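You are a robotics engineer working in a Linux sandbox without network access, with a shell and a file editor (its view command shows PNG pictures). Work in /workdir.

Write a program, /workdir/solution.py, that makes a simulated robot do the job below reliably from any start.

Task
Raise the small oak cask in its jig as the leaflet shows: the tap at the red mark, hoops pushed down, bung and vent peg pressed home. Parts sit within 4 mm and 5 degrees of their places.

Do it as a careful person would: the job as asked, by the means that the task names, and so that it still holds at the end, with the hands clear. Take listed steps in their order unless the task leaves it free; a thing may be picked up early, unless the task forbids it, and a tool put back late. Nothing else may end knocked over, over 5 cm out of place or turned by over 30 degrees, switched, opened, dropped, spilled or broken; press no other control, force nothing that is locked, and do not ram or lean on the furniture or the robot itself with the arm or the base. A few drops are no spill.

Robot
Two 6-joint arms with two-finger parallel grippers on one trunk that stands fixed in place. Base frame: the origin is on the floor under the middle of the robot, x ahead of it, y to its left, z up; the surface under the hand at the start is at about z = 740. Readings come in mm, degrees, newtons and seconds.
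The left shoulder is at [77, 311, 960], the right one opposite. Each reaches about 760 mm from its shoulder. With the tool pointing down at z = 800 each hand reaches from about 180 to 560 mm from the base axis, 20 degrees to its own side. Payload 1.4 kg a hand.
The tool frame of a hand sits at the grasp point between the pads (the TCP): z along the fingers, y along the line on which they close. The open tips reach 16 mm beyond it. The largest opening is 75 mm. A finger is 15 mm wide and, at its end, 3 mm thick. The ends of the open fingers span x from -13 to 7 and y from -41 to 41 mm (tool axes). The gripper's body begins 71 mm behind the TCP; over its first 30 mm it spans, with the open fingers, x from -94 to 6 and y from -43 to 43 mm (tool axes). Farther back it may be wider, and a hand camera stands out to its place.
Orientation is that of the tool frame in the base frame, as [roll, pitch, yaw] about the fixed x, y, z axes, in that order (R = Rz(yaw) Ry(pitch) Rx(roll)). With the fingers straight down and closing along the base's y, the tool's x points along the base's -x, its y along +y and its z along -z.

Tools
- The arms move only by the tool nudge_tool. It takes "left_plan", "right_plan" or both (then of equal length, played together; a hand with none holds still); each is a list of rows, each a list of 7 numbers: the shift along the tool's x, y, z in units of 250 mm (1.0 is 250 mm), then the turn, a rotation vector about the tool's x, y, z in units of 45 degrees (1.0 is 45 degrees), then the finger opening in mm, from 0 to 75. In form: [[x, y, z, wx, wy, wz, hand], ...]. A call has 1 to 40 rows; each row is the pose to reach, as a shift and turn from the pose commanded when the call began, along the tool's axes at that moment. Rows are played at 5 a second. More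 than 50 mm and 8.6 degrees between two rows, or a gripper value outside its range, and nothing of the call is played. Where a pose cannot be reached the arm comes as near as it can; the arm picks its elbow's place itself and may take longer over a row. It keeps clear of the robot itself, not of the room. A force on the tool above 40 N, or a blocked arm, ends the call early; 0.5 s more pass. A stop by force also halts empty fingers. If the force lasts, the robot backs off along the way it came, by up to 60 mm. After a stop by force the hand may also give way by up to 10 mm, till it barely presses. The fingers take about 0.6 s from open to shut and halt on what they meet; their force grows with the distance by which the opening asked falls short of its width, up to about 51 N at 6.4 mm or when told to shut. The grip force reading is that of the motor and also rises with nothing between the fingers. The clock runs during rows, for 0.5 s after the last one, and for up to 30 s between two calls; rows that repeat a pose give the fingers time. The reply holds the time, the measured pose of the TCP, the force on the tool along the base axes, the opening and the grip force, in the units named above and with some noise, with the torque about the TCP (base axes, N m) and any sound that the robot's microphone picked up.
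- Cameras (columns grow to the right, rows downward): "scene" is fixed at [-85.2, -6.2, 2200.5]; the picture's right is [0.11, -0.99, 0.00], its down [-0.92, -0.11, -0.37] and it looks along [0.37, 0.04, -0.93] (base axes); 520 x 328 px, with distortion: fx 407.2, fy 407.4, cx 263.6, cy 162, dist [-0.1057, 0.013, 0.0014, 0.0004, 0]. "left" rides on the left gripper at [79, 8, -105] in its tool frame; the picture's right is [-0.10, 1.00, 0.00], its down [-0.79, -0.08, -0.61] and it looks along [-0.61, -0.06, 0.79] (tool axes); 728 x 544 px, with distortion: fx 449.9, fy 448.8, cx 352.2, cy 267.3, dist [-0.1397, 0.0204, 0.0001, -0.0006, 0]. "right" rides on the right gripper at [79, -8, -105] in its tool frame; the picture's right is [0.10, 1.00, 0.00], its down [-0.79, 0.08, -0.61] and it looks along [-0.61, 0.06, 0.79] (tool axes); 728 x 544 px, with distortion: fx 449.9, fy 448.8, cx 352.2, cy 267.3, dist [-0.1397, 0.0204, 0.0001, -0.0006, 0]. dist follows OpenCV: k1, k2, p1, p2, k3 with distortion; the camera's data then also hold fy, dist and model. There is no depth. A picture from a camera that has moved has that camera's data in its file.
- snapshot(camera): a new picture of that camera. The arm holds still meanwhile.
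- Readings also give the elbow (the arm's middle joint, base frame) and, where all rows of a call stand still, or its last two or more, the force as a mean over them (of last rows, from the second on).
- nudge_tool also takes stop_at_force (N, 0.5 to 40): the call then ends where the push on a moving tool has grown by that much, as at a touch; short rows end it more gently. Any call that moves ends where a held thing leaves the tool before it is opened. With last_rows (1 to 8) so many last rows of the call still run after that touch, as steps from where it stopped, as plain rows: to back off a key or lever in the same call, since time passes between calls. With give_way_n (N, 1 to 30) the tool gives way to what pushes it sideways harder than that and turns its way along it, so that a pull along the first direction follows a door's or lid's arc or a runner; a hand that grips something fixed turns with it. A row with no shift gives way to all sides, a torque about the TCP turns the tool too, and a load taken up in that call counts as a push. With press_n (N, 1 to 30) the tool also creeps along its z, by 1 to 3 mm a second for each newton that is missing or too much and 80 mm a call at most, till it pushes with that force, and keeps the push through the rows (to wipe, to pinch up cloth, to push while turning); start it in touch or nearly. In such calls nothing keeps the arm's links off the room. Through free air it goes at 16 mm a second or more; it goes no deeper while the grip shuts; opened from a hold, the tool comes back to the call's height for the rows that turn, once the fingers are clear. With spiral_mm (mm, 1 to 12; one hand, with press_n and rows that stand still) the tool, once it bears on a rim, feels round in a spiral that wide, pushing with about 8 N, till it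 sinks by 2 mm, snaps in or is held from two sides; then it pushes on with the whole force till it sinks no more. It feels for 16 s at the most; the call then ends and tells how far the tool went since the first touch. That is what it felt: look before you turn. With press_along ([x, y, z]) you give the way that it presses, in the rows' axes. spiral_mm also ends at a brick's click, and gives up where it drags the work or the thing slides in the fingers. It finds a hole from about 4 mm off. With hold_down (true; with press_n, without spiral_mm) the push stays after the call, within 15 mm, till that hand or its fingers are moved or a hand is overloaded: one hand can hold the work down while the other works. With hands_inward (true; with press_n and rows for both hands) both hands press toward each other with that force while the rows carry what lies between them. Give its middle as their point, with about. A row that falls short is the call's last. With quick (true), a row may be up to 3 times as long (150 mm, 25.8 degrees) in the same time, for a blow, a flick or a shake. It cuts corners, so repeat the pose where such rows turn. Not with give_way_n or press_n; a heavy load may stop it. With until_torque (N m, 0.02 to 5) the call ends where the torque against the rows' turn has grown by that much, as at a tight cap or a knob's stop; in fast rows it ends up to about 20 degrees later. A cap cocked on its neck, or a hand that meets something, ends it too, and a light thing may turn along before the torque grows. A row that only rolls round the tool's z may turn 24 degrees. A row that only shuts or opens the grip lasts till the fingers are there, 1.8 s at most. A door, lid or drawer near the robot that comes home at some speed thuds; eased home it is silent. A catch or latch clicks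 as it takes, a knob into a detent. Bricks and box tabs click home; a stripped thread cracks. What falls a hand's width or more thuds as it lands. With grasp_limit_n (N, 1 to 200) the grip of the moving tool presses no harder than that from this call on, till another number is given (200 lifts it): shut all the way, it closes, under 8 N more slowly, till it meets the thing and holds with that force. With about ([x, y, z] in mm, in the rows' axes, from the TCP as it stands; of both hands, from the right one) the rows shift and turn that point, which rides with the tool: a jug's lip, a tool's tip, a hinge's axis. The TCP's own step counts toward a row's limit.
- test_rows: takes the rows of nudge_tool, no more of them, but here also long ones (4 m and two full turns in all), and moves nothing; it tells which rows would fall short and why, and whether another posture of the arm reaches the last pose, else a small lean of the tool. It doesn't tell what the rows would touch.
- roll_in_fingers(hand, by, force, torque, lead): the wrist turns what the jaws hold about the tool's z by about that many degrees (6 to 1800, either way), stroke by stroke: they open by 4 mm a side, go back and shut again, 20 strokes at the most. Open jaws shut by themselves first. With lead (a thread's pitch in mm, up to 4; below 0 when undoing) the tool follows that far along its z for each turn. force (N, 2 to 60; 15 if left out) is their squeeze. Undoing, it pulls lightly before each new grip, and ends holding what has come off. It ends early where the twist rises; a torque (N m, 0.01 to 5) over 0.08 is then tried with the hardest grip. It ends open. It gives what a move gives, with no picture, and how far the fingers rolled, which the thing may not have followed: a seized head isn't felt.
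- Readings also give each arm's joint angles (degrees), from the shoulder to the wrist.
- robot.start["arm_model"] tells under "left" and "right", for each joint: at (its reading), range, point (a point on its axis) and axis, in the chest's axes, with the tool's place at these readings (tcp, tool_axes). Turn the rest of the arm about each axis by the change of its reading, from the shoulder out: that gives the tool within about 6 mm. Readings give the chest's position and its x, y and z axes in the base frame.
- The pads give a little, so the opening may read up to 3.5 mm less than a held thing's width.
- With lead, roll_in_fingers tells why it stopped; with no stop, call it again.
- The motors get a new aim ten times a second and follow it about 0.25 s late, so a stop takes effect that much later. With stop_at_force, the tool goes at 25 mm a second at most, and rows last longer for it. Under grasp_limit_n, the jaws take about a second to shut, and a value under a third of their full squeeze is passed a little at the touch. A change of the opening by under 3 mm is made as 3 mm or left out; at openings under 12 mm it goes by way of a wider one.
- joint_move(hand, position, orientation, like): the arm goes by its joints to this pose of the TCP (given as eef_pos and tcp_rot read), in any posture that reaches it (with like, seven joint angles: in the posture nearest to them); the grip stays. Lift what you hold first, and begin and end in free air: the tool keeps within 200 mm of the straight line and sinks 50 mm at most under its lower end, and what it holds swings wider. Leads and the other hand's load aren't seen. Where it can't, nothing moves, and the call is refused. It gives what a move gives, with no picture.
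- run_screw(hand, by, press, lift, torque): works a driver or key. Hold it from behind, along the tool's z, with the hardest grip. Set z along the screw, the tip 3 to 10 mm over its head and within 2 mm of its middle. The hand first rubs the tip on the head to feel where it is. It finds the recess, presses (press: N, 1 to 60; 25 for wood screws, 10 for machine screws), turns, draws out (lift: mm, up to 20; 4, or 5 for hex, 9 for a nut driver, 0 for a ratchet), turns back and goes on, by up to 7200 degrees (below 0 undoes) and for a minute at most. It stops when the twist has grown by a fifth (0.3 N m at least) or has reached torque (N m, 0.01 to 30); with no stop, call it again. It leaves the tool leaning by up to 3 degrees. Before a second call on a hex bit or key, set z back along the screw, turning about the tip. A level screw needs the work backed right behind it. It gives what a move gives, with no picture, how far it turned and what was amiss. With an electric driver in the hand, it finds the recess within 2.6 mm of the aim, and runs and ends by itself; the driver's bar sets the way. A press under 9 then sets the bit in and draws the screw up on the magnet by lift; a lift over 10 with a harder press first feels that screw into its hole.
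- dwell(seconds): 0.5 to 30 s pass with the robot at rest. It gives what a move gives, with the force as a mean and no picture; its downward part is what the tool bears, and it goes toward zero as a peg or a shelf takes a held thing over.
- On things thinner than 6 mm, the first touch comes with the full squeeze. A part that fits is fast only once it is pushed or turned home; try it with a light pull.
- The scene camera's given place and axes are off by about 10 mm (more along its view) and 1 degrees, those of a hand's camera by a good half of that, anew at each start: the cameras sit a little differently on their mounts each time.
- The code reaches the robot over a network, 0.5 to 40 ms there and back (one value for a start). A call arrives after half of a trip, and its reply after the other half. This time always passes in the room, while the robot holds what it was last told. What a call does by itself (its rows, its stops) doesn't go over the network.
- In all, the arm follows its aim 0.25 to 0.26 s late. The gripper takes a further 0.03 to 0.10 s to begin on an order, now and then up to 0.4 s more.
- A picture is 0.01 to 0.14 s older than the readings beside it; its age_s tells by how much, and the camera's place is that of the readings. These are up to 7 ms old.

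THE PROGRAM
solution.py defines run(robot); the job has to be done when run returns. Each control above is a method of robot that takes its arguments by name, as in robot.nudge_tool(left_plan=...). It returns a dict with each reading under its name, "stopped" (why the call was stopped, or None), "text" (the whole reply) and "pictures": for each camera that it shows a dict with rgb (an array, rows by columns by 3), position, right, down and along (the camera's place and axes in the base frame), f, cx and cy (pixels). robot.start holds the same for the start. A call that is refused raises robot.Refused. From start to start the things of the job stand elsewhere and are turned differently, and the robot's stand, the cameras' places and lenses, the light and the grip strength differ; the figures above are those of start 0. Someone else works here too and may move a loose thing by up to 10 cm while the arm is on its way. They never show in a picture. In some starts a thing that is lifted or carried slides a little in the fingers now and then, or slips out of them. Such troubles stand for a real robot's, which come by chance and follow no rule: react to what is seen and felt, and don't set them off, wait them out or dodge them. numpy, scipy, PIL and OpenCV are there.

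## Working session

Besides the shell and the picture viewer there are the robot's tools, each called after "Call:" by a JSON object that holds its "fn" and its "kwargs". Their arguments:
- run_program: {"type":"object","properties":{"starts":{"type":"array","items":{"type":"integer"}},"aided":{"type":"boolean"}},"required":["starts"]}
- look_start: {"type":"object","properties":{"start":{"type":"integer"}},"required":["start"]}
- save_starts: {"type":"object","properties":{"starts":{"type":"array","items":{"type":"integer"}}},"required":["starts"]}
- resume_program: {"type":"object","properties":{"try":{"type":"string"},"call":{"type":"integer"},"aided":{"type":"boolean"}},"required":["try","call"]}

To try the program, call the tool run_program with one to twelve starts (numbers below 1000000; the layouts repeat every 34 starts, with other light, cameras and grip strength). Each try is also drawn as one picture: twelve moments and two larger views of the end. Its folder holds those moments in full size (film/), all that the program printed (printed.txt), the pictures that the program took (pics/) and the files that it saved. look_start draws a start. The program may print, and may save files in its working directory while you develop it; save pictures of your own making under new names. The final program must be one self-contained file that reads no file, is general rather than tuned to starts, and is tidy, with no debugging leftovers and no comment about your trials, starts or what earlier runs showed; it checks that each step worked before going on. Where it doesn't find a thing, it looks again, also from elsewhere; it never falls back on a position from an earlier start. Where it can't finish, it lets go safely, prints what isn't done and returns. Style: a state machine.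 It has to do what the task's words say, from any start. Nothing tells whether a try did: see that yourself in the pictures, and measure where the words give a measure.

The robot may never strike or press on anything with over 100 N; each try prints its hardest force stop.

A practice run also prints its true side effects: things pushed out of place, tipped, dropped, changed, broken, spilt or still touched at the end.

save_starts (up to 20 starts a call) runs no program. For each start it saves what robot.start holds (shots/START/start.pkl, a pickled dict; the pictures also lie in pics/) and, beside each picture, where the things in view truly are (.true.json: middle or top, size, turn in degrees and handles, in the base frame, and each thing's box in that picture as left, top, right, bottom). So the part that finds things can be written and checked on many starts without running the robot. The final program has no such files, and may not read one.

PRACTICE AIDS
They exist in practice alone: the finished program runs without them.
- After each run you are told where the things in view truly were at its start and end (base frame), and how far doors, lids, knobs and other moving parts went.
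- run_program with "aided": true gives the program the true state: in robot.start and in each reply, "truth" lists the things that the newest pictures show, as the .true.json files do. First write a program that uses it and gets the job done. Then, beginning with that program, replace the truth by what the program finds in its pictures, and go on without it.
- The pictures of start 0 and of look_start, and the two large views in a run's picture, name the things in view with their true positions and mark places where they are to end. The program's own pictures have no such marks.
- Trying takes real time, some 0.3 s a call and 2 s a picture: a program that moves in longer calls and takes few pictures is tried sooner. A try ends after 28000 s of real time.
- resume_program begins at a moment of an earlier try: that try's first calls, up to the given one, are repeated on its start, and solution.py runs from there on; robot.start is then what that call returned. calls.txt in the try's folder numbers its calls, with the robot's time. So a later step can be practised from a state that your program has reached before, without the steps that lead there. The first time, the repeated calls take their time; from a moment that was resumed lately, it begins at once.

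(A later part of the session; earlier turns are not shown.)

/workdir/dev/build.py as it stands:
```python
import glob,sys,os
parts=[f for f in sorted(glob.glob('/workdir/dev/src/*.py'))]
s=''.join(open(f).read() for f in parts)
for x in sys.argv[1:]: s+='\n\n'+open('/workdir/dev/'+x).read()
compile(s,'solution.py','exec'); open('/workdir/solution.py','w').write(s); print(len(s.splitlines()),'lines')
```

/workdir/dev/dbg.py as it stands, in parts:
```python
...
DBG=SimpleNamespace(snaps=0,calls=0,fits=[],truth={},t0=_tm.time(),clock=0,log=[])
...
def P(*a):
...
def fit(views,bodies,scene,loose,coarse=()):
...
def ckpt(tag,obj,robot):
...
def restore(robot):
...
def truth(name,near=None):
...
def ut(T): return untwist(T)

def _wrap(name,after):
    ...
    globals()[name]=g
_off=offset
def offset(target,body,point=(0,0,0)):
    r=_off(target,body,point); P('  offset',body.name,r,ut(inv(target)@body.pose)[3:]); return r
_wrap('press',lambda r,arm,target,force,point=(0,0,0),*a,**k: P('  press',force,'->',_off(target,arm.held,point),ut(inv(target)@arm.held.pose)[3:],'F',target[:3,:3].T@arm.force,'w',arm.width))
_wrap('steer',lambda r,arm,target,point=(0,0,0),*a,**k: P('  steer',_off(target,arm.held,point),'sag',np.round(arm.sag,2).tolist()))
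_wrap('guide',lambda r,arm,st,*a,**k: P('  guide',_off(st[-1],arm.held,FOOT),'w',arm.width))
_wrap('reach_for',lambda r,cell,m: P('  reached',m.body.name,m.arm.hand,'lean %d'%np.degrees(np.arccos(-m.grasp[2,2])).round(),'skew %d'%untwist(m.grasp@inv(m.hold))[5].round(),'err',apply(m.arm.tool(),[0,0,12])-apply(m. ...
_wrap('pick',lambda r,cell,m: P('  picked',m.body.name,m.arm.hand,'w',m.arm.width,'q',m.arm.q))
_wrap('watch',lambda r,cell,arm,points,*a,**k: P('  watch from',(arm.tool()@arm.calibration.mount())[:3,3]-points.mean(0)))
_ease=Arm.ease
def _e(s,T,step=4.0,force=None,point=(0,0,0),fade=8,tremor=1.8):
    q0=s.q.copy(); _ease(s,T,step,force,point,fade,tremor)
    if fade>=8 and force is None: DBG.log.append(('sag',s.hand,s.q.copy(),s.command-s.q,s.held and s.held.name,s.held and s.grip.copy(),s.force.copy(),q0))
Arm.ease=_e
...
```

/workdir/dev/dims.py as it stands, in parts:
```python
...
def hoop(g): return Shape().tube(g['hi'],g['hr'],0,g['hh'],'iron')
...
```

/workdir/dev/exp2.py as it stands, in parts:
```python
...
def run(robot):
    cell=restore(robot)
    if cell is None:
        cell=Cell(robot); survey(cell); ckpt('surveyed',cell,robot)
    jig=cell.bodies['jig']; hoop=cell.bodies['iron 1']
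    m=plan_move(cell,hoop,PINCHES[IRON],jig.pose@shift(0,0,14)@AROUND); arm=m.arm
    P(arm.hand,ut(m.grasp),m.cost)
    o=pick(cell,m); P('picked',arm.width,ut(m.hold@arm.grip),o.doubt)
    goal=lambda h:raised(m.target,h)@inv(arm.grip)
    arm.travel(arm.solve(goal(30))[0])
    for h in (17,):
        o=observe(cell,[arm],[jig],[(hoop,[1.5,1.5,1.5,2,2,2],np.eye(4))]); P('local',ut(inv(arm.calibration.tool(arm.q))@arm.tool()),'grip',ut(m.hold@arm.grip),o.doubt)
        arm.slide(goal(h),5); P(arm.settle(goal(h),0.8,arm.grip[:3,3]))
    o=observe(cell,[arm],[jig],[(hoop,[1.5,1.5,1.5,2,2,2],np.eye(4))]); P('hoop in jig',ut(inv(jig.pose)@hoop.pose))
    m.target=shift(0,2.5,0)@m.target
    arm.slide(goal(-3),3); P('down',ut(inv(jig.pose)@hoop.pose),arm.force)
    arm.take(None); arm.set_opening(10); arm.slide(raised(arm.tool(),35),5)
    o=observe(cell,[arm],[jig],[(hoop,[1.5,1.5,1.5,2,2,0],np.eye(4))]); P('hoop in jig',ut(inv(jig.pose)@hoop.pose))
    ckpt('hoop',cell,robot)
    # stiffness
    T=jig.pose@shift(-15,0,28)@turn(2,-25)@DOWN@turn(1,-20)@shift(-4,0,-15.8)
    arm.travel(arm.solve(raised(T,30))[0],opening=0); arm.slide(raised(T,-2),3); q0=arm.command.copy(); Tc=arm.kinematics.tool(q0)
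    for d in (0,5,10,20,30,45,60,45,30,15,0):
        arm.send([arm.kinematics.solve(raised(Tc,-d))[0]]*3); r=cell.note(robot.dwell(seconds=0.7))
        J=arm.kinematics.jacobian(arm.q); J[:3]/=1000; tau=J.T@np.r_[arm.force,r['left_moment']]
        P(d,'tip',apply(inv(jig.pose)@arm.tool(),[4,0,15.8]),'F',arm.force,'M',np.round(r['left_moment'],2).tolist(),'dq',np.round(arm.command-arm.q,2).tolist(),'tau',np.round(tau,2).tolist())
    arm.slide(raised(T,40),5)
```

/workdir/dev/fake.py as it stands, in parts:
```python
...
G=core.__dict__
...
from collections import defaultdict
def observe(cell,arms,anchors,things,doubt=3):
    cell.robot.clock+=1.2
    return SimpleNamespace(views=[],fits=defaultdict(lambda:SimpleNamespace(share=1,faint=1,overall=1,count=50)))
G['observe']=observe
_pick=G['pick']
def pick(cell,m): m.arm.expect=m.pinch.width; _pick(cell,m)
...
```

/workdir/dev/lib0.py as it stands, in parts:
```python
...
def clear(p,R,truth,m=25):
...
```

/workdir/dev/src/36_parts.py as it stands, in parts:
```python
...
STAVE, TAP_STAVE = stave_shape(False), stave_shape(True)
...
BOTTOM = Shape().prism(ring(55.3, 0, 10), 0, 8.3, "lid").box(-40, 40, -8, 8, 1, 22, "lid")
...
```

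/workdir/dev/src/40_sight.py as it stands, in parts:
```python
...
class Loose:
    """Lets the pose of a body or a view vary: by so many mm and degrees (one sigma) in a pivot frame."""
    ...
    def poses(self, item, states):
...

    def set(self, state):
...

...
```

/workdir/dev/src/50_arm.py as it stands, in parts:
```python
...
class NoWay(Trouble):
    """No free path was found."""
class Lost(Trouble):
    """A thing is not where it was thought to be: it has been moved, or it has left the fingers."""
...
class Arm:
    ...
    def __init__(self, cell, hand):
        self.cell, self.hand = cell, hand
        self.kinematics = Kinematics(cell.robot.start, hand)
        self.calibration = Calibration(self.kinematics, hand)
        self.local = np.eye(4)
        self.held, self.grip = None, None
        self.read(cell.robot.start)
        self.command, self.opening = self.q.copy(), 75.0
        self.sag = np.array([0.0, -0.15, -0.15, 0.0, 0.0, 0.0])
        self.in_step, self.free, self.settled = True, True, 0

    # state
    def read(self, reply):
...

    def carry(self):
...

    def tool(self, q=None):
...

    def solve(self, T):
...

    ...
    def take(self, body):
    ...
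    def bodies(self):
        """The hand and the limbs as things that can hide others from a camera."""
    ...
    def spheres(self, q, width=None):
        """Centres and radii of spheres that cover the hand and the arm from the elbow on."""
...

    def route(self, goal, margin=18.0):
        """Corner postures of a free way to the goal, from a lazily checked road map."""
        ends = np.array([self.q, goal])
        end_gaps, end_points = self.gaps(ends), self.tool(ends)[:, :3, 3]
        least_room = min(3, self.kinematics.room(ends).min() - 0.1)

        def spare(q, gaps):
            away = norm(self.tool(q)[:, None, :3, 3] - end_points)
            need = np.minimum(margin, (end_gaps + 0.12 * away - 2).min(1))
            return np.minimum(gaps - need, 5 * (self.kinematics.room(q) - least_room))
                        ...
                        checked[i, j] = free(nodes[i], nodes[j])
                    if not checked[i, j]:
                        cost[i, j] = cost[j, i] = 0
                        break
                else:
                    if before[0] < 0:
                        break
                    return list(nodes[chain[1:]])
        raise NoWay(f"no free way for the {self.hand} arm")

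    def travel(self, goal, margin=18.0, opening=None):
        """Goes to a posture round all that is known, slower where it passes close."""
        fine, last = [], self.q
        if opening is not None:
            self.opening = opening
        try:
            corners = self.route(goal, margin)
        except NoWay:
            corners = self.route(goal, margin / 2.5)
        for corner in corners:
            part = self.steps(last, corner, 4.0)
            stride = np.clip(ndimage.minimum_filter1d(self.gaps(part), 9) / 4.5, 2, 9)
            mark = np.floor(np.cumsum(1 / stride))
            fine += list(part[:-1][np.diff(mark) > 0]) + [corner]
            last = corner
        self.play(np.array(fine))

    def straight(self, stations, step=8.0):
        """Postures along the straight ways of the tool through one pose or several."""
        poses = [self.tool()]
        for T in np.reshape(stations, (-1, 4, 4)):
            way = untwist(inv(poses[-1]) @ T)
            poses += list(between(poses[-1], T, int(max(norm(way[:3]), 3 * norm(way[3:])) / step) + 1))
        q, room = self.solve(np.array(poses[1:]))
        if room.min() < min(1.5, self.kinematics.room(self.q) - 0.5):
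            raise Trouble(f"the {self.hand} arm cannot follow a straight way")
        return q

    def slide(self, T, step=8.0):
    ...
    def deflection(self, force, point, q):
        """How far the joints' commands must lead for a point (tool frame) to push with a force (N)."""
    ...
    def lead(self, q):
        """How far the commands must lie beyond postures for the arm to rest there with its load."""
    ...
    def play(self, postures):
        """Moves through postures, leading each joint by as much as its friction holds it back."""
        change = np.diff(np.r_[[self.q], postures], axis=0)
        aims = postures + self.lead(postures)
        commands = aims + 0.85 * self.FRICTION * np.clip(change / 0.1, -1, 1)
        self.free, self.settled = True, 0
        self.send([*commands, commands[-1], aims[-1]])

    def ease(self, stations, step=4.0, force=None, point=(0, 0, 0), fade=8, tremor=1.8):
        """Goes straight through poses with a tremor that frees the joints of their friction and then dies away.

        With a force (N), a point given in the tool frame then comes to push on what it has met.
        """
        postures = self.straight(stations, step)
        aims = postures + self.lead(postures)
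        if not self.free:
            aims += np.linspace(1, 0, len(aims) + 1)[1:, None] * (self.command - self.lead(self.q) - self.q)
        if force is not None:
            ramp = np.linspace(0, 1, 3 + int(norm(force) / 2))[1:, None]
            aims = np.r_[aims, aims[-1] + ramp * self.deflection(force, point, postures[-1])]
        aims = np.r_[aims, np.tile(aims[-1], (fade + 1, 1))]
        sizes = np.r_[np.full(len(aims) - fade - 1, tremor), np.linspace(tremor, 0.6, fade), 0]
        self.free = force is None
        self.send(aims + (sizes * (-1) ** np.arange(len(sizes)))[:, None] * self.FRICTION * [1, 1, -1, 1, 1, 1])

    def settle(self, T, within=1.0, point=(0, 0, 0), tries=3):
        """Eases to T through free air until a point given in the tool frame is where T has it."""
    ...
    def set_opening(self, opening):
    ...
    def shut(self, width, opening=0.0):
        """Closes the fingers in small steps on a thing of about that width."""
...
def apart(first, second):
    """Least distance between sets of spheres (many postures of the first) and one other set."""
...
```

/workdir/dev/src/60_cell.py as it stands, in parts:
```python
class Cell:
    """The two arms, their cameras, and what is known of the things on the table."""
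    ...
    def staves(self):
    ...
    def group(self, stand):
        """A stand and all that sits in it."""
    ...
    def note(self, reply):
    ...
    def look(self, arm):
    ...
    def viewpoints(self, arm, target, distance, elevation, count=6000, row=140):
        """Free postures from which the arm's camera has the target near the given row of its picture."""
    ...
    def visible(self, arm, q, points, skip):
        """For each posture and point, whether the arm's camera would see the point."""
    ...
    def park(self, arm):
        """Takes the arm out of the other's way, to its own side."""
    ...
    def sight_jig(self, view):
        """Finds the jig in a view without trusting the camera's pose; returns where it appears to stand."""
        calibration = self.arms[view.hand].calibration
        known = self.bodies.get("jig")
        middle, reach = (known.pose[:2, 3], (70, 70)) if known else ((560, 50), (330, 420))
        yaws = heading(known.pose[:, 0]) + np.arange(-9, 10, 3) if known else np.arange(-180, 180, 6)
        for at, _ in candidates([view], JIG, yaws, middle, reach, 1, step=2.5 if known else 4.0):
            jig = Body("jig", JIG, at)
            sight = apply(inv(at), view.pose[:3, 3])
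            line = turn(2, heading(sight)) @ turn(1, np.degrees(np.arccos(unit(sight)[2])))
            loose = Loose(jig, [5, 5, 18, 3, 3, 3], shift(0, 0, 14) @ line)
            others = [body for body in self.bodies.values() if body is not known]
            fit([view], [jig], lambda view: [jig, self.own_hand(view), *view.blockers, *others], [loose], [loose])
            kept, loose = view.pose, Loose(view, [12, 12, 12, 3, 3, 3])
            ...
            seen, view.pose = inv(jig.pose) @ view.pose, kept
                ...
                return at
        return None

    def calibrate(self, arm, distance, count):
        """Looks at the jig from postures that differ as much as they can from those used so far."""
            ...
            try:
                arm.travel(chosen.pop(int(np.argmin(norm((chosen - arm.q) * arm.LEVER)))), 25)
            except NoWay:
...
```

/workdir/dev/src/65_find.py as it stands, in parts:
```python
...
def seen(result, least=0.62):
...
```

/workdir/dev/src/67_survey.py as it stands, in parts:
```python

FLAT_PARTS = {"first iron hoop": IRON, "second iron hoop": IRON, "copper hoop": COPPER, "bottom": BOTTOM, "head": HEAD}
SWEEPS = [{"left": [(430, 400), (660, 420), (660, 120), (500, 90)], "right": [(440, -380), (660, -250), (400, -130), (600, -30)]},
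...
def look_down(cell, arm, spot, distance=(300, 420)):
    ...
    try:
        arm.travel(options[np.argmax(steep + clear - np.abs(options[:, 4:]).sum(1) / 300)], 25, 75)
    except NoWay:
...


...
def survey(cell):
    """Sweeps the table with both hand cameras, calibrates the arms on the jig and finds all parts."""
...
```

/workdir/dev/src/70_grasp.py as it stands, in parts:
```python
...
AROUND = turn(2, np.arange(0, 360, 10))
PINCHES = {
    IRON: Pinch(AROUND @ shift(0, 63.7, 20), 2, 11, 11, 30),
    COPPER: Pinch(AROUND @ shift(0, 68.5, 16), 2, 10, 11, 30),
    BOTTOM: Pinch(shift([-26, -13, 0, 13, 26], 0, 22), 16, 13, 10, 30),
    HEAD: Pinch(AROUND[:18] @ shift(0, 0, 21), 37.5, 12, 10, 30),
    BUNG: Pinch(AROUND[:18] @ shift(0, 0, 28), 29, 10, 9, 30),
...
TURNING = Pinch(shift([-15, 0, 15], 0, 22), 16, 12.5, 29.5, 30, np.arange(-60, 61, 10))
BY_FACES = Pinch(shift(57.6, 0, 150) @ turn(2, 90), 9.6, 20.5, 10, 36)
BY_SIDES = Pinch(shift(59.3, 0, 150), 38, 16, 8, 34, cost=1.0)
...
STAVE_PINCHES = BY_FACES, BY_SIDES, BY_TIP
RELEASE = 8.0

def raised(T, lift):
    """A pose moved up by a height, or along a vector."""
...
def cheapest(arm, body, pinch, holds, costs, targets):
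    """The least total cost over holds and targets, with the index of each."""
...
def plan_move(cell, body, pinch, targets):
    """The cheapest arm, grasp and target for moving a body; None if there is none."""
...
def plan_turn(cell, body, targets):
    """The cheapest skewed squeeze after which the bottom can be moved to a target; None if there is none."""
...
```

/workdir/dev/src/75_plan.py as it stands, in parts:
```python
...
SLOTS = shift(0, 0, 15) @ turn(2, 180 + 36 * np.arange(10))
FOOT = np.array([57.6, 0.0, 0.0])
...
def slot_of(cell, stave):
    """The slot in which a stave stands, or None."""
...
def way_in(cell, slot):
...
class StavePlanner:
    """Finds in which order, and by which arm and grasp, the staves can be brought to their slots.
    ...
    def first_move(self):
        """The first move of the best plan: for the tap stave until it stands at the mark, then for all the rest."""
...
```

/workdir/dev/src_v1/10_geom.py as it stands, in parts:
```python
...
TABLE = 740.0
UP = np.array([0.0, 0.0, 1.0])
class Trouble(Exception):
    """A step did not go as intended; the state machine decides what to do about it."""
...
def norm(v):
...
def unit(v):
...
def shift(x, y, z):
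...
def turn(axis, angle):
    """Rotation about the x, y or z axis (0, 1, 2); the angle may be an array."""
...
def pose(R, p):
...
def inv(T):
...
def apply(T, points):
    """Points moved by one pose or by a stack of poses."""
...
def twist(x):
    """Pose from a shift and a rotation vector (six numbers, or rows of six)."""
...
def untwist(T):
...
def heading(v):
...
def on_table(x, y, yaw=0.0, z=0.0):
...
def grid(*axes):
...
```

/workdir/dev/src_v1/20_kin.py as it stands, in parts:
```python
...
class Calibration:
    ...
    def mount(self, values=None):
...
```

```bash
cd /workdir/dev; rm -rf src_v2; cp -r src src_v2; python - <<'E'
import re
def sub(f,a,b,n=1):
    s=open(f).read(); assert s.count(a)>=1,(f,a); open(f,'w').write(s.replace(a,b,n))
f='src/50_arm.py'
sub(f,'''        try:
            corners = self.route(goal, margin)
        except NoWay:
            corners = self.route(goal, margin / 2.5)
        for corner in corners:
''','''        corners = next(filter(None, (self.route(goal, margin) for margin in (32, 18, 7))), None)
        if corners is None:
            raise NoWay(f"no free way for the {self.hand} arm")
        for corner in corners:
''')
sub(f,'def travel(self, goal, margin=18.0, opening=None):','def travel(self, goal, opening=None):')
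sub(f,'''    def route(self, goal, margin=18.0):
        """Corner postures of a free way to the goal, from a lazily checked road map."""''','''    def route(self, goal, margin):
        """Corner postures of a free way to the goal, from a lazily checked road map; None if none is found."""''')
sub(f,'''        raise NoWay(f"no free way for the {self.hand} arm")

    def travel''','''        return None

    def travel''')
sub(f,'''        q, room = self.solve(np.array(poses[1:]))
        if room.min() < min(1.5, self.kinematics.room(self.q) - 0.5):
''','''        q = self.solve(np.array(poses[1:]))[0]
        if self.kinematics.room(q).min() < min(0.5, self.kinematics.room(self.q) - 0.5) or q[:, 2].min() < min(6, self.q[2] - 1):
''')
sub(f,'''        With a force (N), a point given in the tool frame then comes to push on what it has met.
        """
        postures = self.straight(stations, step)
        aims = postures + self.lead(postures)
        if not self.free:
            aims += np.linspace(1, 0, len(aims) + 1)[1:, None] * (self.command - self.lead(self.q) - self.q)
        if force is not None:
            ramp = np.linspace(0, 1, 3 + int(norm(force) / 2))[1:, None]
            aims = np.r_[aims, aims[-1] + ramp * self.deflection(force, point, postures[-1])]
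        aims = np.r_[aims, np.tile(aims[-1], (fade + 1, 1))]
        sizes = np.r_[np.full(len(aims) - fade - 1, tremor), np.linspace(tremor, 0.6, fade), 0]
        self.free = force is None
''','''        With a force (N), a point given in the tool frame pushes on what it meets. Coming through free air, the
        push begins at the end of the way; otherwise the push that is there passes over into the new one.
        """
        postures, wanted = self.straight(stations, step), np.zeros(3) if force is None else force
        rows = 2 + int(norm(wanted - self.push) / 2)
        if self.free:
            share, present = np.r_[np.zeros(len(postures)), np.arange(1, rows + 1)[:rows * (force is not None)] / rows], 0
        else:
            share, present = np.linspace(0, 1, max(rows, len(postures)) + 1)[1:], self.command - self.lead(self.q) - self.q
        share = np.r_[share, np.ones(fade + 1)][:, None]
        postures = postures[np.minimum(np.arange(len(share)), len(postures) - 1)]
        aims = postures + self.lead(postures) + share * self.deflection(wanted, point, postures[-1]) + (1 - share) * present
        sizes = np.r_[np.full(len(aims) - fade - 1, tremor), np.linspace(tremor, 0.6, fade), 0]
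        self.free, self.push = force is None, wanted
''')
sub(f,'''        self.in_step, self.free, self.settled = True, True, 0
''','''        self.in_step, self.settled = True, 0
        self.free, self.push = True, np.zeros(3)
''')
sub(f,'''        self.free, self.settled = True, 0
''','''        self.free, self.push, self.settled = True, np.zeros(3), 0
''')
sub('src/60_cell.py','arm.travel(chosen.pop(int(np.argmin(norm((chosen - arm.q) * arm.LEVER)))), 25)','arm.travel(chosen.pop(int(np.argmin(norm((chosen - arm.q) * arm.LEVER)))))')
sub('src/67_survey.py',"/ 300)], 25, 75)","/ 300)], 75)")
sub('src/70_grasp.py','9.6, 20.5, 10, 36)','8.0, 17.5, 11, 36)')
sub('src/70_grasp.py','RELEASE = 8.0','RELEASE = 9.0')
E
cat > src/80_handle.py <<'E'


# ---------------------------------------------------------------- handling

IN_HAND = np.array([1.3, 1.2, 1.3, 0.5, 1.5, 0.5])


def footing(cell):
    """The jig and what lies at the foot of the cask, as marks for the cameras."""
    return [body for body in cell.group(cell.bodies["jig"]) if body.pose[2, 3] < TABLE + 40 and body not in cell.staves()]


def offset(target, body, point=(0, 0, 0)):
    """How far a point of a body is from where a target pose has it, in the target's axes."""
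    return apply(inv(target) @ body.pose, point) - point


def locate(cell, views, anchors, body, sigma, pivot=np.eye(4), doubt=3.0):
    """Corrects the poses of fresh views and of their arms against the anchors, and fits a body to the views.

    A poor fit is tried again with more freedom. If it stays poor, the body keeps its pose. Returns whether it was seen.
    """
    arms, middle = [cell.arms[view.hand] for view in views], shift(*apply(body.pose, body.shape.middle))
    anchors = [anchor for anchor in anchors if anchor is not body]

    def camera(view, riders=()):
        return Loose(view, doubt * np.array([1, 1, 0.6, 0.16, 0.16, 0.16]), inv(view.pose) @ middle, riders)

    for arm, view in zip(arms, views) if anchors else ():
        loose = camera(view, [arm.held] if arm.held else [])
        if not any(seen(result, 0.55) for result in fit([view], anchors, cell.scene, [loose], [loose]).values()):
            loose.set(np.zeros(6))
    trials = [(0.45, {thing: thing.pose for thing in (body, *views)})]
    for freedom in (1, 3):
        loose = Loose(body, freedom * np.asarray(sigma), pivot)
        quality = fit(views, [*anchors, body], cell.scene, [loose, *(camera(view) for view in views if anchors)], [loose])[body].overall
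        trials.append((quality - 0.03 * (freedom - 1), {thing: thing.pose for thing in (body, *views)}))
        for thing, at in trials[0][1].items():
            thing.pose = at
        if quality > 0.64:
            break
    best = max(trials, key=lambda trial: trial[0])
    for thing, at in best[1].items():
        thing.pose = at
    for arm, view in zip(arms, views):
        arm.local = view.pose @ inv(arm.calibration.tool(view.q) @ arm.calibration.mount())
    for arm in cell.arms.values():
        if arm.held is body:
            arm.take(body)
        arm.carry()
    return best is not trials[0]


def sight_held(cell, arm, eyes, anchors, doubt=1.0):
    """Corrects where an arm's load is, from the cameras of some arms."""
    return locate(cell, [cell.look(eye) for eye in eyes], anchors, arm.held, doubt * IN_HAND, inv(arm.grip) @ shift(0, 0, 10))


def go(cell, arm, posture, opening=None):
    """Travels to a posture; the other arm is parked first if it is in the way."""
    other = cell.other(arm)
    arm.local = np.eye(4)
    if apart(arm.spheres(posture[None]), other.spheres(other.q))[0] < 45:
        cell.park(other)
    try:
        arm.travel(posture, opening)
    except NoWay:
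        cell.park(other)
        arm.travel(posture, opening)


def watch(cell, arm, points, skip, planned, along=np.zeros(3), elevation=(15, 60)):
    """Brings an arm's camera to where it sees the points, clear of the postures planned for the other arm.

    A line of sight that follows the given direction is preferred.
    """
    other, middle = cell.other(arm), points.mean(0)
    arm.local = np.eye(4)
    options = np.r_[[arm.q], cell.viewpoints(arm, middle, (180, 300), elevation, 12000, 170)]
    for posture in planned:
        options = options[apart(arm.spheres(options), other.spheres(posture)) > 45]
    gaps = arm.gaps(options) if len(options) else np.zeros(0)
    options, gaps = options[gaps > 18], gaps[gaps > 18]
    if not len(options):
        raise Trouble(f"the {arm.hand} arm finds no place to watch from")
    sight = (arm.tool(options) @ arm.calibration.mount())[:, :3, 3] - middle
    merit = 8 * cell.visible(arm, options, points, skip).mean(1) - norm(sight) / 100 - norm((options - arm.q) * arm.LEVER) / 700
    merit += 0.4 * (options == arm.q).all(1) + np.minimum(gaps, 40) / 30 + np.abs(unit(sight[:, :2]) @ along[:2])
    for posture in options[np.argsort(-merit)[:4]]:
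        try:
            return None if (posture == arm.q).all() else arm.travel(posture, 75)
        except NoWay:
            continue
    raise Trouble(f"the {arm.hand} arm cannot get to a place to watch from")


def reach_for(cell, move):
    """Brings the open fingers round a part, looking at it twice on the way."""
    arm, body, pinch = move.arm, move.body, move.pinch
    in_jig = body.stand is cell.bodies["jig"]
    anchors = footing(cell) if in_jig else cell.group(body.stand)
    go(cell, arm, arm.calibration.solve(raised(body.pose @ move.grasp, pinch.lift))[0], pinch.opening)
    for height, doubt in ((pinch.depth + 5, 4.0), (0, 1.5)):
        if body.shape in (STAVE, TAP_STAVE) and anchors:
            sigma, pivot = np.array([1, 1, 0.3, 0.5, 0.7, 1]) * (1 + in_jig * doubt / 4), shift(*FOOT)
        elif anchors:
            sigma, pivot = [1.5, 1.5, 0.5, 0.6, 0.6, 1], np.eye(4)
        else:
            sigma, pivot = doubt * np.array([1, 1, 0.6, 0.16, 0.16, 0.5]), shift(*apply(move.grasp, [0, 0, 10]))
        if not locate(cell, [cell.look(arm)], anchors, body, sigma, pivot, doubt):
            raise Lost(body, f"the {body.name} is not where it was")
        arm.settle(raised(body.pose @ move.grasp, height), 1.5 + height / 8, (0, 0, 12), 2 if height else 3)


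def pick(cell, move):
    """Takes a part and lifts it clear."""
    arm, body, pinch = move.arm, move.body, move.pinch
    slot = slot_of(cell, body)
    away = pinch.lift * UP if slot is None else body.pose[:3, :3] @ way_in(cell, slot)
    reach_for(cell, move)
    hold = move.hold
    arm.shut(pinch.width)
    if pinch is BY_FACES and not 6 < arm.width < 9.2:
        hold = raised(hold, 3.5 * np.sign(arm.width - 8))
        arm.set_opening(pinch.opening)
        arm.settle(body.pose @ hold, 1.5, (0, 0, 12), 2)
        arm.shut(pinch.width)
    if not 0.55 * pinch.width < arm.width < pinch.width + 4:
        let_go(arm, pinch)
        raise Lost(body, f"the fingers have missed the {body.name}")
    body.pose, body.stand = arm.tool() @ inv(hold), None
    arm.take(body)
    arm.ease(raised(arm.tool(), 24), fade=0)
    arm.slide(raised(arm.tool(), away - 24 * UP))


def square_up(cell, move):
    """Turns the bottom where it lies, by closing the fingers askew on its bar."""
    arm, body = move.arm, move.body
    reach_for(cell, move)
    arm.shut(16, 17.0)
    turned = arm.tool() @ inv(move.hold)
    body.pose = on_table(*turned[:2, 3], heading(turned[:, 0]), body.pose[2, 3] - TABLE)
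    arm.set_opening(40)
    arm.slide(raised(arm.tool(), 30))
    if not locate(cell, [cell.look(arm)], [], body, [6, 6, 1, 0.3, 0.3, 6]):
        raise Lost(body, "the bottom has not turned as meant")


def bring(cell, arm, pinch, targets):
    """Carries the held part to above the best of its targets, and returns that one."""
    index = cheapest(arm, arm.held, pinch, inv(arm.grip)[None], np.zeros(1), targets)[2]
    if index is None:
        raise Trouble(f"the {arm.held.name} cannot be set down as it is held")
    go(cell, arm, arm.calibration.solve(raised(targets[index], pinch.lift) @ inv(arm.grip))[0])
    return targets[index]


def within_reach(arm, targets, point):
    """The least tip of the held part about one of its points that lets the arm reach all the targets."""
    a, b = grid(*[np.arange(-4, 4.1, 0.5)] * 2)
    tips = shift(*point) @ turn(0, a) @ turn(1, b) @ shift(*-point)
    room = arm.solve(targets[:, None] @ tips @ inv(arm.grip))[1].min(0)
    return tips[np.argmax(np.minimum(room, 5) - 0.7 * np.hypot(a, b))]


def steer(arm, target, point=(0, 0, 0), within=1.0, tries=3):
    """Moves the held part through free air to a pose, with most care for one of its points."""
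    arm.settle(target @ inv(arm.grip), within, apply(arm.grip, point), tries)


def bear(arm, target, force, point=(0, 0, 0), fade=2, tremor=1.5):
    """Moves the held part to a pose while one of its points pushes with a force (N, in the pose's axes)."""
    arm.ease(target @ inv(arm.grip), 2.0, target[:3, :3] @ force, apply(arm.grip, point), fade, tremor)


def let_go(arm, pinch):
    """Opens the fingers a little and lifts them off."""
    arm.take(None)
    arm.ease(arm.tool(), fade=4, tremor=1.2)
    arm.set_opening(pinch.width + RELEASE)
    arm.ease(raised(arm.tool(), pinch.depth + 4), fade=0, tremor=1.5)
    arm.slide(raised(arm.tool(), pinch.lift - pinch.depth - 4))
E
cat > src/85_steps.py <<'E'


# ---------------------------------------------------------------- putting parts in place

def lay_in_jig(cell, arm, pinch, targets):
    """Sets the held hoop or bottom down in the jig."""
    body, anchors = arm.held, footing(cell)
    target = bring(cell, arm, pinch, targets)
    for _ in range(3):
        for height, doubt in ((17, 2.5), (12, 1.0)):
            sight_held(cell, arm, [arm], anchors, doubt)
            steer(arm, raised(target, height), within=height / 12)
        bear(arm, raised(target, -1), -2.5 * UP, fade=6, tremor=1.8)
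        if offset(target, body)[2] < 3:
            break
        arm.ease(raised(arm.tool(), 17))
    let_go(arm, pinch)
    body.pose, body.stand = target, cell.bodies["jig"]
    if not locate(cell, [cell.look(arm)], anchors, body, [1, 1, 0.3, 0.3, 0.3, 1.5 * (body.shape is BOTTOM)]):
        raise Lost(body, f"the {body.name} is not seen in the jig")
    error = untwist(inv(target) @ body.pose)
    if norm(error[:3]) > 3.5 or norm(error[3:]) > 4.5:
        raise Lost(body, f"the {body.name} does not lie as it should")
    body.pose = target @ twist(error * [1, 1, 0, 0, 0, 1] * (body.shape is BOTTOM))


def stand_in_slot(cell, arm, pinch, slot):
    """Sets the held stave in a slot, while the other arm watches.

    Its foot is put on the hoop, slid inward until it drops at the bottom's edge, and let down along the hoop.
    """
    stave, other, anchors = arm.held, cell.other(arm), footing(cell)
    seat, way = cell.bodies["jig"].pose @ SLOTS[slot], way_in(cell, slot)
    stations = seat @ shift(*np.array([way * [1.5, 1.5, 1], way, [6, 0, 27], [0, 0, 0]]).T)

    def at(x, y, z):
        return seat @ shift(x, y, z) @ within_reach(arm, stations[1:], FOOT)

    def height():
        return offset(seat, stave, FOOT)[2]

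    planned, room = arm.calibration.solve(stations @ within_reach(arm, stations[1:], FOOT) @ inv(arm.grip))
    first = 0 if room[0] > 8 and arm.gaps(planned[:1], skip=[other])[0] > 6 else 1
    go(cell, arm, planned[first])
    marks = np.r_[apply(stave.pose, [(62, y, z) for y in (-17, 17) for z in (0, 5, 60, 120)]),
                  apply(seat, [(66, y, 22) for y in (-25, 0, 25)])]
    watch(cell, other, marks, [stave], planned[first:], 1.5 * arm.tool()[:3, 1])
    sight_held(cell, arm, [other], anchors, 1.3)
    if way[0] > 12:
        steer(arm, at(15, 0, 28), FOOT, 1.5, 2)
        sight_held(cell, arm, [other], anchors, 0.6)
    for _ in range(3):
        steer(arm, at(6, 0, 27), FOOT, 1.5, 2)
        sight_held(cell, arm, [other], anchors, 0.6)
        if (np.abs(offset(seat, stave, FOOT)[:2] - [6, 0]) < [3, 1.8]).all():
            break
    bear(arm, at(6, 0, 19), [0, 0, -0.8], FOOT)
    for inward, side in ((0.35, 0), (0.7, 1.5), (1.1, -1.5), (1.7, 0)):
        if height() > 18:
            bear(arm, at(0, side, 20), [-inward, 0, -1.0], FOOT, 3)
    for down, outward, side in ((1, 0.1, 0), (2.5, 0.5, 1.5), (4, -0.3, -1.5), (7, 0, 0)) if height() < 19 else ():
        before = np.inf
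        while 2.2 < height() < before - 1.2:
            before = height()
            bear(arm, at(0.3, side, max(before - 4, 0)), [outward, 0, -down], FOOT, 1)
    if height() < 6:
        bear(arm, at(0, 0, height()), [0, 0, -0.3], FOOT, 4)
        sight_held(cell, arm, [other], anchors, 0.8)
    miss = offset(seat, stave, FOOT)
    if miss[2] > 3.5 or abs(miss[1]) > 4.5:
        arm.ease(np.array([raised(stave.pose, 28 - miss[2]), at(*way)]) @ inv(arm.grip))
        raise Trouble(f"the {stave.name} has not gone into the groove")
    let_go(arm, pinch)
    stave.pose, stave.stand = seat @ shift(0, miss[1], 0), cell.bodies["jig"]
    if not locate(cell, [cell.look(other)], anchors, stave, [0.5, 1, 0.5, 0.7, 1.2, 1], shift(*FOOT)):
        raise Lost(stave, f"the {stave.name} does not stand in its slot")
E
python - <<'E'
s=open('/workdir/dev/dbg.py').read()
i=s.index('_off=offset'); j=s.index("_wrap('reach_for'")
s=s[:i]+'''_off=offset
def _rel(b):
    c=DBG.cell; J=c.bodies['jig'].pose
    if b.shape in (STAVE,TAP_STAVE):
        k=int(norm(apply(J@SLOTS,[FOOT])[:,0]-apply(b.pose,FOOT)).argmin()); return k,_off(J@SLOTS[k],b,FOOT),ut(inv(J@SLOTS[k])@b.pose)[3:]
    T=inv(J)@b.pose; return T[:3,3],np.degrees(T[:2,2]),round(float(heading(T[:,0])),1)
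_wrap('bear',lambda r,arm,target,force,point=(0,0,0),*a,**k: P('  bear',np.array(force,float),'->',*_rel(arm.held),'w',arm.width))
_wrap('steer',lambda r,arm,target,point=(0,0,0),*a,**k: P('  steer',_off(target,arm.held,point)))
_wrap('locate',lambda r,cell,views,anchors,body,*a,**k: P('  locate',body.name,r,*(_rel(body) if norm(body.pose[:2,3]-cell.bodies['jig'].pose[:2,3])<60 else ())))
'''+s[j:]
s=s.replace("if fade>=8 and force is None: DBG.log","if 0: DBG.log")
open('/workdir/dev/dbg.py','w').write(s)
E
cat > exp6.py <<'E'
def hoops(cell):
    a,b=cell.bodies['first iron hoop'],cell.bodies['second iron hoop']
    if a.pose[1,3]>b.pose[1,3]: a.pose,b.pose=b.pose,a.pose
def mark(tag,cell,robot): cell.note(robot.dwell(seconds=0.5)); ckpt(tag,cell,robot)
@guarded
def run(robot):
    cell=DBG.cell=restore(robot)
    if cell is None:
        cell=DBG.cell=Cell(robot); survey(cell); hoops(cell); mark('surveyed',cell,robot)
    jig=cell.bodies['jig']
    for n,TG in (('first iron hoop',jig.pose@shift(0,0,15)@AROUND),('bottom',jig.pose@shift(0,0,29)@turn(2,[90,-90]))):
        b=cell.bodies[n]
        if b.stand is jig: continue
        for k in range(4):
            m=plan_move(cell,b,PINCHES[b.shape],TG)
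            if m: break
            square_up(cell,plan_turn(cell,b,TG)); P('TURNED',ut(b.pose),truth('bottom'))
        pick(cell,m)
        if n=='bottom': sight_held(cell,m.arm,[m.arm],[],2.5)
        try: lay_in_jig(cell,m.arm,m.pinch,TG)
        except Lost as e: P('LOST',e,truth('bottom'),truth('hoop'))
        mark(n,cell,robot)
    while any(s.stand is not jig for s in cell.staves()):
        m=StavePlanner(cell).first_move(); P('MOVE',m.body.name,slot_of(cell,m.body),'->',m.slot,m.arm.hand,STAVE_PINCHES.index(m.pinch),'lean',np.degrees(np.arccos(-m.grasp[2,2])))
        for k in range(3):
            keep=m.body.pose.copy(),m.body.stand
            try: pick(cell,m); break
            except Lost as e:
                P('LOST',e,truth('stave',apply(keep[0],[62,0,75]))); m.body.pose,m.body.stand=keep; m.arm.set_opening(m.pinch.opening); m.arm.slide(raised(m.arm.tool(),25))
                if k==2: raise
        for k in range(4):
            try: stand_in_slot(cell,m.arm,m.pinch,m.slot); break
            except Trouble as e:
                P('TROUBLE',e)
                if m.body.stand is jig: break
                if k==3 or m.arm.held is None: raise
        P('TRUTH',truth('stave',apply(m.body.pose,[62,0,75]))); mark('stave',cell,robot)
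    for a in cell.arms.values(): cell.park(a)
    mark('all',cell,robot)
E
python - <<'E'
s=open('/workdir/dev/fake.py').read()
i=s.index('def observe'); j=s.index("_pick=G")
s=s[:i]+'''def look(cell,arm): cell.robot.clock+=1.2
Cell.look=look
G['locate']=lambda *a,**k:True
'''+s[j:]
open('/workdir/dev/fake.py','w').write(s)
E
time python fake.py 0 5 9
```

```text
0 lf15>0 FAIL the rack 1 stave 0 has not gone into the groove 53 5
5 rf30>0 FAIL the rack 1 stave 0 has not gone into the groove 50 2
9 rf35>0 FAIL the rack 1 stave 0 has not gone into the groove 49 2
real	0m9.845s
user	0m8.781s
sys	0m0.202s
```

```bash
cd /workdir/dev; python - <<'E'
s=open('/workdir/dev/fake.py').read()
s=s.replace("_pick=G['pick']","_bear=G['bear']\nG['bear']=lambda arm,t,f,*a,**k:_bear(arm,raised(t,-3*(f[0]<0)),f,*a,**k)\n_pick=G['pick']")
open('/workdir/dev/fake.py','w').write(s)
E
(time python fake.py 0 5 9) > /tmp/a.txt 2>&1 & python fake.py 1 13 2; wait; cat /tmp/a.txt
```

```text
1 lf25>0 lf5>9 lf35>1 rf35>2 rf35>3 rf40>4 lf10>8 lf45>5 lf25>6 lf25>7 597 33
13 lf10>0 lf25>1 lf25>2 rf30>3 rf40>4 lf5>9 lf20>5 lf25>6 lf10>8 lf25>7 616 31
2 lf35>0 lf45>3 ls40>5 rf40>9 rf45>4 lf60>3 lf30>2 lf25>1 lf35>6 lf20>8 lf30>7 646 28
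0 lf15>0 lf25>2 lf25>1 lf35>3 lf10>9 rf45>4 lf15>8 lf60>5 lf30>6 lf25>7 637 32
5 rf30>0 rf25>3 rf40>4 lf45>3 lf55>2 lf50>1 lf5>9 lf10>8 lf45>5 lf30>6 lf25>7 663 31
9 rf35>0 rf35>3 rf45>4 lf65>3 lf25>2 lf25>1 lf60>5 lf30>6 lf25>7 rf50>8 rf40>9 652 27

real	1m29.946s
user	1m25.758s
sys	0m0.291s
```

```bash
cd /workdir/dev; python build.py dbg.py exp6.py
```

```text
2061 lines
```

Call:
{"fn": "run_program", "kwargs": {"starts": [0,1,2,9,13,14], "aided": true}}

```text
start 0: the program ran to its end; ended at 690 s after 326 calls; force stops 0; side effects: stave is still touched; picture: runs/024_start0/film.png
truly, at the start (base frame, mm): tap stave middle [304.0, -11.0, 821.0], turned -73.0 degrees; oak stave middle [332.0, -57.0, 821.0], turned -73.0 degrees; oak stave middle [347.0, -106.0, 821.0], turned -73.0 degrees; oak stave middle [361.0, -156.0, 821.0], turned -73.0 degrees; oak stave middle [376.0, -206.0, 821.0], turned -73.0 degrees; oak stave middle [452.0, 502.0, 821.0], turned -110.0 degrees; oak stave middle [434.0, 454.0, 821.0], turned -110.0 degrees; oak stave middle [417.0, 404.0, 821.0], turned -110.0 degrees; oak stave middle [398.0, 356.0, 821.0], turned -110.0 degrees; oak stave middle [379.0, 307.0, 821.0], turned -110.0 degrees; iron hoop middle [601.0, 271.0, 750.0], turned -75.0 degrees; iron hoop middle [625.0, 475.0, 750.0], turned -108.0 degrees; copper hoop middle [702.0, -276.0, 748.0], turned -114.0 degrees; cask bottom middle [641.0, 84.0, 751.0], turned -83.0 degrees; cask head middle [581.0, -72.0, 750.0], turned -94.0 degrees; rubber bung middle [505.0, -397.0, 761.0], turned -121.0 degrees
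truly, at the end (base frame, mm): tap stave middle [414.0, 92.0, 830.0], turned -93.0 degrees; oak stave middle [467.0, 32.0, 830.0], turned -20.0 degrees; oak stave middle [437.0, 55.0, 830.0], turned -57.0 degrees; oak stave middle [505.0, 29.0, 830.0], turned 14.0 degrees; oak stave middle [544.0, 50.0, 830.0], turned 54.0 degrees; oak stave middle [452.0, 502.0, 821.0], turned -110.0 degrees; oak stave middle [434.0, 454.0, 821.0], turned -110.0 degrees; oak stave middle [417.0, 404.0, 821.0], turned -110.0 degrees; oak stave middle [437.0, 145.0, 859.0], turned -126.0 degrees; oak stave middle [379.0, 307.0, 821.0], turned -110.0 degrees; iron hoop middle [490.0, 89.0, 765.0], turned -101.0 degrees; iron hoop middle [625.0, 475.0, 750.0], turned -108.0 degrees; copper hoop middle [702.0, -276.0, 748.0], turned -114.0 degrees; cask bottom middle [490.0, 90.0, 780.0], turned -90.0 degrees; cask head middle [581.0, -72.0, 750.0], turned -94.0 degrees; rubber bung middle [505.0, -397.0, 761.0], turned -121.0 degrees
CRASH Trouble('the right arm finds no place to watch from')

start 1: the program ran to its end; ended at 157 s after 65 calls; force stops 0; side effects: none; picture: runs/024_start1/film.png
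truly, at the start (base frame, mm): tap stave middle [343.0, -121.0, 821.0], turned -69.0 degrees; oak stave middle [375.0, -165.0, 821.0], turned -69.0 degrees; oak stave middle [394.0, -213.0, 821.0], turned -69.0 degrees; oak stave middle [413.0, -262.0, 821.0], turned -69.0 degrees; oak stave middle [432.0, -310.0, 821.0], turned -69.0 degrees; oak stave middle [453.0, 448.0, 821.0], turned -94.0 degrees; oak stave middle [449.0, 397.0, 821.0], turned -94.0 degrees; oak stave middle [447.0, 345.0, 821.0], turned -94.0 degrees; oak stave middle [441.0, 293.0, 821.0], turned -94.0 degrees; oak stave middle [438.0, 241.0, 821.0], turned -94.0 degrees; iron hoop middle [588.0, 255.0, 750.0], turned -91.0 degrees; iron hoop middle [714.0, 426.0, 750.0], turned -113.0 degrees; copper hoop middle [682.0, -282.0, 748.0], turned -118.0 degrees; cask bottom middle [657.0, 61.0, 751.0], turned -71.0 degrees; cask head middle [658.0, -85.0, 750.0], turned -96.0 degrees; rubber bung middle [487.0, -424.0, 761.0], turned -72.0 degrees
truly, at the end (base frame, mm): tap stave middle [343.0, -121.0, 821.0], turned -69.0 degrees; oak stave middle [375.0, -165.0, 821.0], turned -69.0 degrees; oak stave middle [394.0, -213.0, 821.0], turned -69.0 degrees; oak stave middle [413.0, -262.0, 821.0], turned -69.0 degrees; oak stave middle [432.0, -310.0, 821.0], turned -69.0 degrees; oak stave middle [453.0, 448.0, 821.0], turned -94.0 degrees; oak stave middle [447.0, 345.0, 821.0], turned -94.0 degrees; oak stave middle [441.0, 293.0, 821.0], turned -94.0 degrees; oak stave middle [438.0, 241.0, 821.0], turned -94.0 degrees; iron hoop middle [649.0, 279.0, 750.0], turned -91.0 degrees; iron hoop middle [714.0, 426.0, 750.0], turned -113.0 degrees; copper hoop middle [682.0, -282.0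, 748.0], turned -118.0 degrees; cask bottom middle [657.0, 61.0, 751.0], turned -71.0 degrees; cask head middle [658.0, -85.0, 750.0], turned -96.0 degrees; rubber bung middle [487.0, -424.0, 761.0], turned -72.0 degrees; vent peg middle [534.0, -408.0, 766.0], turned -72.0 degrees
CRASH Lost('the first iron hoop is not where it was')

start 2: the program ran to its end; ended at 171 s after 70 calls; force stops 0; side effects: none; picture: runs/024_start2/film.png
truly, at the start (base frame, mm): tap stave middle [424.0, -76.0, 821.0], turned -87.0 degrees; oak stave middle [441.0, -127.0, 821.0], turned -87.0 degrees; oak stave middle [444.0, -179.0, 821.0], turned -87.0 degrees; oak stave middle [447.0, -231.0, 821.0], turned -87.0 degrees; oak stave middle [450.0, -283.0, 821.0], turned -87.0 degrees; oak stave middle [406.0, 424.0, 821.0], turned -82.0 degrees; oak stave middle [413.0, 372.0, 821.0], turned -82.0 degrees; oak stave middle [421.0, 321.0, 821.0], turned -82.0 degrees; oak stave middle [427.0, 269.0, 821.0], turned -82.0 degrees; oak stave middle [434.0, 218.0, 821.0], turned -82.0 degrees; iron hoop middle [606.0, 277.0, 750.0], turned -114.0 degrees; iron hoop middle [588.0, 530.0, 750.0], turned -118.0 degrees; copper hoop middle [606.0, -267.0, 748.0], turned -100.0 degrees; cask bottom middle [705.0, 111.0, 751.0], turned -88.0 degrees; cask head middle [649.0, -74.0, 750.0], turned -83.0 degrees; rubber bung middle [440.0, -395.0, 761.0], turned -113.0 degrees
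truly, at the end (base frame, mm): tap stave middle [424.0, -76.0, 821.0], turned -87.0 degrees; oak stave middle [441.0, -127.0, 821.0], turned -87.0 degrees; oak stave middle [444.0, -179.0, 821.0], turned -87.0 degrees; oak stave middle [447.0, -231.0, 821.0], turned -87.0 degrees; oak stave middle [450.0, -283.0, 821.0], turned -87.0 degrees; oak stave middle [413.0, 372.0, 821.0], turned -82.0 degrees; oak stave middle [421.0, 321.0, 821.0], turned -82.0 degrees; oak stave middle [427.0, 269.0, 821.0], turned -82.0 degrees; oak stave middle [434.0, 218.0, 821.0], turned -82.0 degrees; iron hoop middle [602.0, 272.0, 750.0], turned -118.0 degrees; iron hoop middle [588.0, 530.0, 750.0], turned -118.0 degrees; copper hoop middle [606.0, -267.0, 748.0], turned -100.0 degrees; cask bottom middle [705.0, 111.0, 751.0], turned -88.0 degrees; cask head middle [649.0, -74.0, 750.0], turned -83.0 degrees; rubber bung middle [440.0, -395.0, 761.0], turned -113.0 degrees; vent peg middle [486.0, -415.0, 766.0], turned -113.0 degrees
CRASH Lost('the first iron hoop has slipped out of the fingers')

start 9: the program ran to its end; ended at 1281 s after 615 calls; force stops 1, the hardest at 40 N; side effects: stave is still touched; picture: runs/024_start9/film.png
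truly, at the start (base frame, mm): tap stave middle [472.0, -117.0, 821.0], turned -102.0 degrees; oak stave middle [475.0, -170.0, 821.0], turned -102.0 degrees; oak stave middle [464.0, -221.0, 821.0], turned -102.0 degrees; oak stave middle [454.0, -272.0, 821.0], turned -102.0 degrees; oak stave middle [443.0, -323.0, 821.0], turned -102.0 degrees; oak stave middle [438.0, 466.0, 821.0], turned -95.0 degrees; oak stave middle [433.0, 414.0, 821.0], turned -95.0 degrees; oak stave middle [430.0, 362.0, 821.0], turned -95.0 degrees; oak stave middle [425.0, 310.0, 821.0], turned -95.0 degrees; oak stave middle [420.0, 259.0, 821.0], turned -95.0 degrees; iron hoop middle [616.0, 297.0, 750.0], turned -118.0 degrees; iron hoop middle [633.0, 496.0, 750.0], turned -56.0 degrees; copper hoop middle [716.0, -269.0, 748.0], turned -99.0 degrees; cask bottom middle [640.0, 76.0, 751.0], turned -71.0 degrees; cask head middle [638.0, -88.0, 750.0], turned -77.0 degrees; rubber bung middle [569.0, -423.0, 761.0], turned -86.0 degrees
truly, at the end (base frame, mm): tap stave middle [412.0, 88.0, 829.0], turned -89.0 degrees; oak stave middle [472.0, 151.0, 830.0], turned -163.0 degrees; oak stave middle [438.0, 125.0, 830.0], turned -125.0 degrees; oak stave middle [469.0, 26.0, 830.0], turned -18.0 degrees; oak stave middle [511.0, 32.0, 830.0], turned 19.0 degrees; oak stave middle [438.0, 466.0, 821.0], turned -95.0 degrees; oak stave middle [551.0, 92.0, 830.0], turned 92.0 degrees; oak stave middle [542.0, 141.0, 864.0], turned 126.0 degrees; oak stave middle [543.0, 53.0, 830.0], turned 55.0 degrees; oak stave middle [440.0, 53.0, 830.0], turned -53.0 degrees; iron hoop middle [490.0, 90.0, 765.0], turned -150.0 degrees; iron hoop middle [633.0, 496.0, 750.0], turned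 -56.0 degrees; copper hoop middle [716.0, -269.0, 748.0], turned -99.0 degrees; cask bottom middle [490.0, 90.0, 780.0], turned -90.0 degrees; cask head middle [638.0, -88.0, 750.0], turned -77.0 degrees; rubber bung middle [569.0, -423.0, 761.0], turned -86.0 degrees
CRASH Trouble('the first rack stave 2 has not gone into the groove')

start 13: the program ran to its end; ended at 1121 s after 527 calls; force stops 0; side effects: none; picture: runs/024_start13/film.png
truly, at the start (base frame, mm): tap stave middle [313.0, -14.0, 821.0], turned -68.0 degrees; oak stave middle [345.0, -57.0, 821.0], turned -68.0 degrees; oak stave middle [364.0, -105.0, 821.0], turned -68.0 degrees; oak stave middle [384.0, -153.0, 821.0], turned -68.0 degrees; oak stave middle [403.0, -202.0, 821.0], turned -68.0 degrees; oak stave middle [315.0, 477.0, 821.0], turned -64.0 degrees; oak stave middle [338.0, 430.0, 821.0], turned -64.0 degrees; oak stave middle [362.0, 384.0, 821.0], turned -64.0 degrees; oak stave middle [383.0, 337.0, 821.0], turned -64.0 degrees; oak stave middle [406.0, 290.0, 821.0], turned -64.0 degrees; iron hoop middle [629.0, 256.0, 750.0], turned -89.0 degrees; iron hoop middle [597.0, 479.0, 750.0], turned -82.0 degrees; copper hoop middle [611.0, -272.0, 748.0], turned -105.0 degrees; cask bottom middle [638.0, 22.0, 751.0], turned -95.0 degrees; cask head middle [620.0, -110.0, 750.0], turned -90.0 degrees; rubber bung middle [388.0, -300.0, 761.0], turned -111.0 degrees
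truly, at the end (base frame, mm): tap stave middle [412.0, 90.0, 829.0], turned -90.0 degrees; oak stave middle [469.0, 30.0, 830.0], turned -19.0 degrees; oak stave middle [440.0, 125.0, 830.0], turned -125.0 degrees; oak stave middle [508.0, 31.0, 830.0], turned 17.0 degrees; oak stave middle [540.0, 52.0, 830.0], turned 54.0 degrees; oak stave middle [555.0, 93.0, 830.0], turned 91.0 degrees; oak stave middle [538.0, 128.0, 830.0], turned 128.0 degrees; oak stave middle [507.0, 149.0, 830.0], turned 164.0 degrees; oak stave middle [470.0, 148.0, 830.0], turned -161.0 degrees; oak stave middle [440.0, 54.0, 830.0], turned -55.0 degrees; iron hoop middle [490.0, 89.0, 765.0], turned -115.0 degrees; iron hoop middle [597.0, 479.0, 750.0], turned -82.0 degrees; copper hoop middle [611.0, -272.0, 748.0], turned -105.0 degrees; cask bottom middle [490.0, 90.0, 780.0], turned -90.0 degrees; cask head middle [620.0, -110.0, 750.0], turned -90.0 degrees; rubber bung middle [388.0, -300.0, 761.0], turned -111.0 degrees

start 14: the program ran to its end; ended at 1104 s after 534 calls; force stops 0; side effects: none; picture: runs/024_start14/film.png
truly, at the start (base frame, mm): tap stave middle [350.0, -60.0, 821.0], turned -76.0 degrees; oak stave middle [376.0, -107.0, 821.0], turned -76.0 degrees; oak stave middle [389.0, -157.0, 821.0], turned -76.0 degrees; oak stave middle [402.0, -208.0, 821.0], turned -76.0 degrees; oak stave middle [415.0, -258.0, 821.0], turned -76.0 degrees; oak stave middle [399.0, 483.0, 821.0], turned -67.0 degrees; oak stave middle [419.0, 435.0, 821.0], turned -67.0 degrees; oak stave middle [441.0, 387.0, 821.0], turned -67.0 degrees; oak stave middle [460.0, 339.0, 821.0], turned -67.0 degrees; oak stave middle [480.0, 291.0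, 821.0], turned -67.0 degrees; iron hoop middle [635.0, 286.0, 750.0], turned -78.0 degrees; iron hoop middle [690.0, 451.0, 750.0], turned -89.0 degrees; copper hoop middle [575.0, -271.0, 748.0], turned -80.0 degrees; cask bottom middle [646.0, 72.0, 751.0], turned -91.0 degrees; cask head middle [592.0, -75.0, 750.0], turned -64.0 degrees; rubber bung middle [355.0, -424.0, 761.0], turned -90.0 degrees
truly, at the end (base frame, mm): tap stave middle [413.0, 91.0, 830.0], turned -90.0 degrees; oak stave middle [539.0, 129.0, 830.0], turned 127.0 degrees; oak stave middle [439.0, 55.0, 830.0], turned -55.0 degrees; iron hoop middle [490.0, 90.0, 765.0], turned -123.0 degrees; iron hoop middle [690.0, 451.0, 750.0], turned -89.0 degrees; copper hoop middle [575.0, -271.0, 748.0], turned -80.0 degrees; cask head middle [592.0, -75.0, 750.0], turned -64.0 degrees; rubber bung middle [355.0, -424.0, 761.0], turned -90.0 degrees; vent peg middle [405.0, -423.0, 766.0], turned -90.0 degrees; bung holder middle [380.0, -423.0, 750.0], turned 0.0 degrees; stave holder middle [444.0, 386.0, 753.0], turned -68.0 degrees; stave holder middle [393.0, -156.0, 753.0], turned -76.0 degrees
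```

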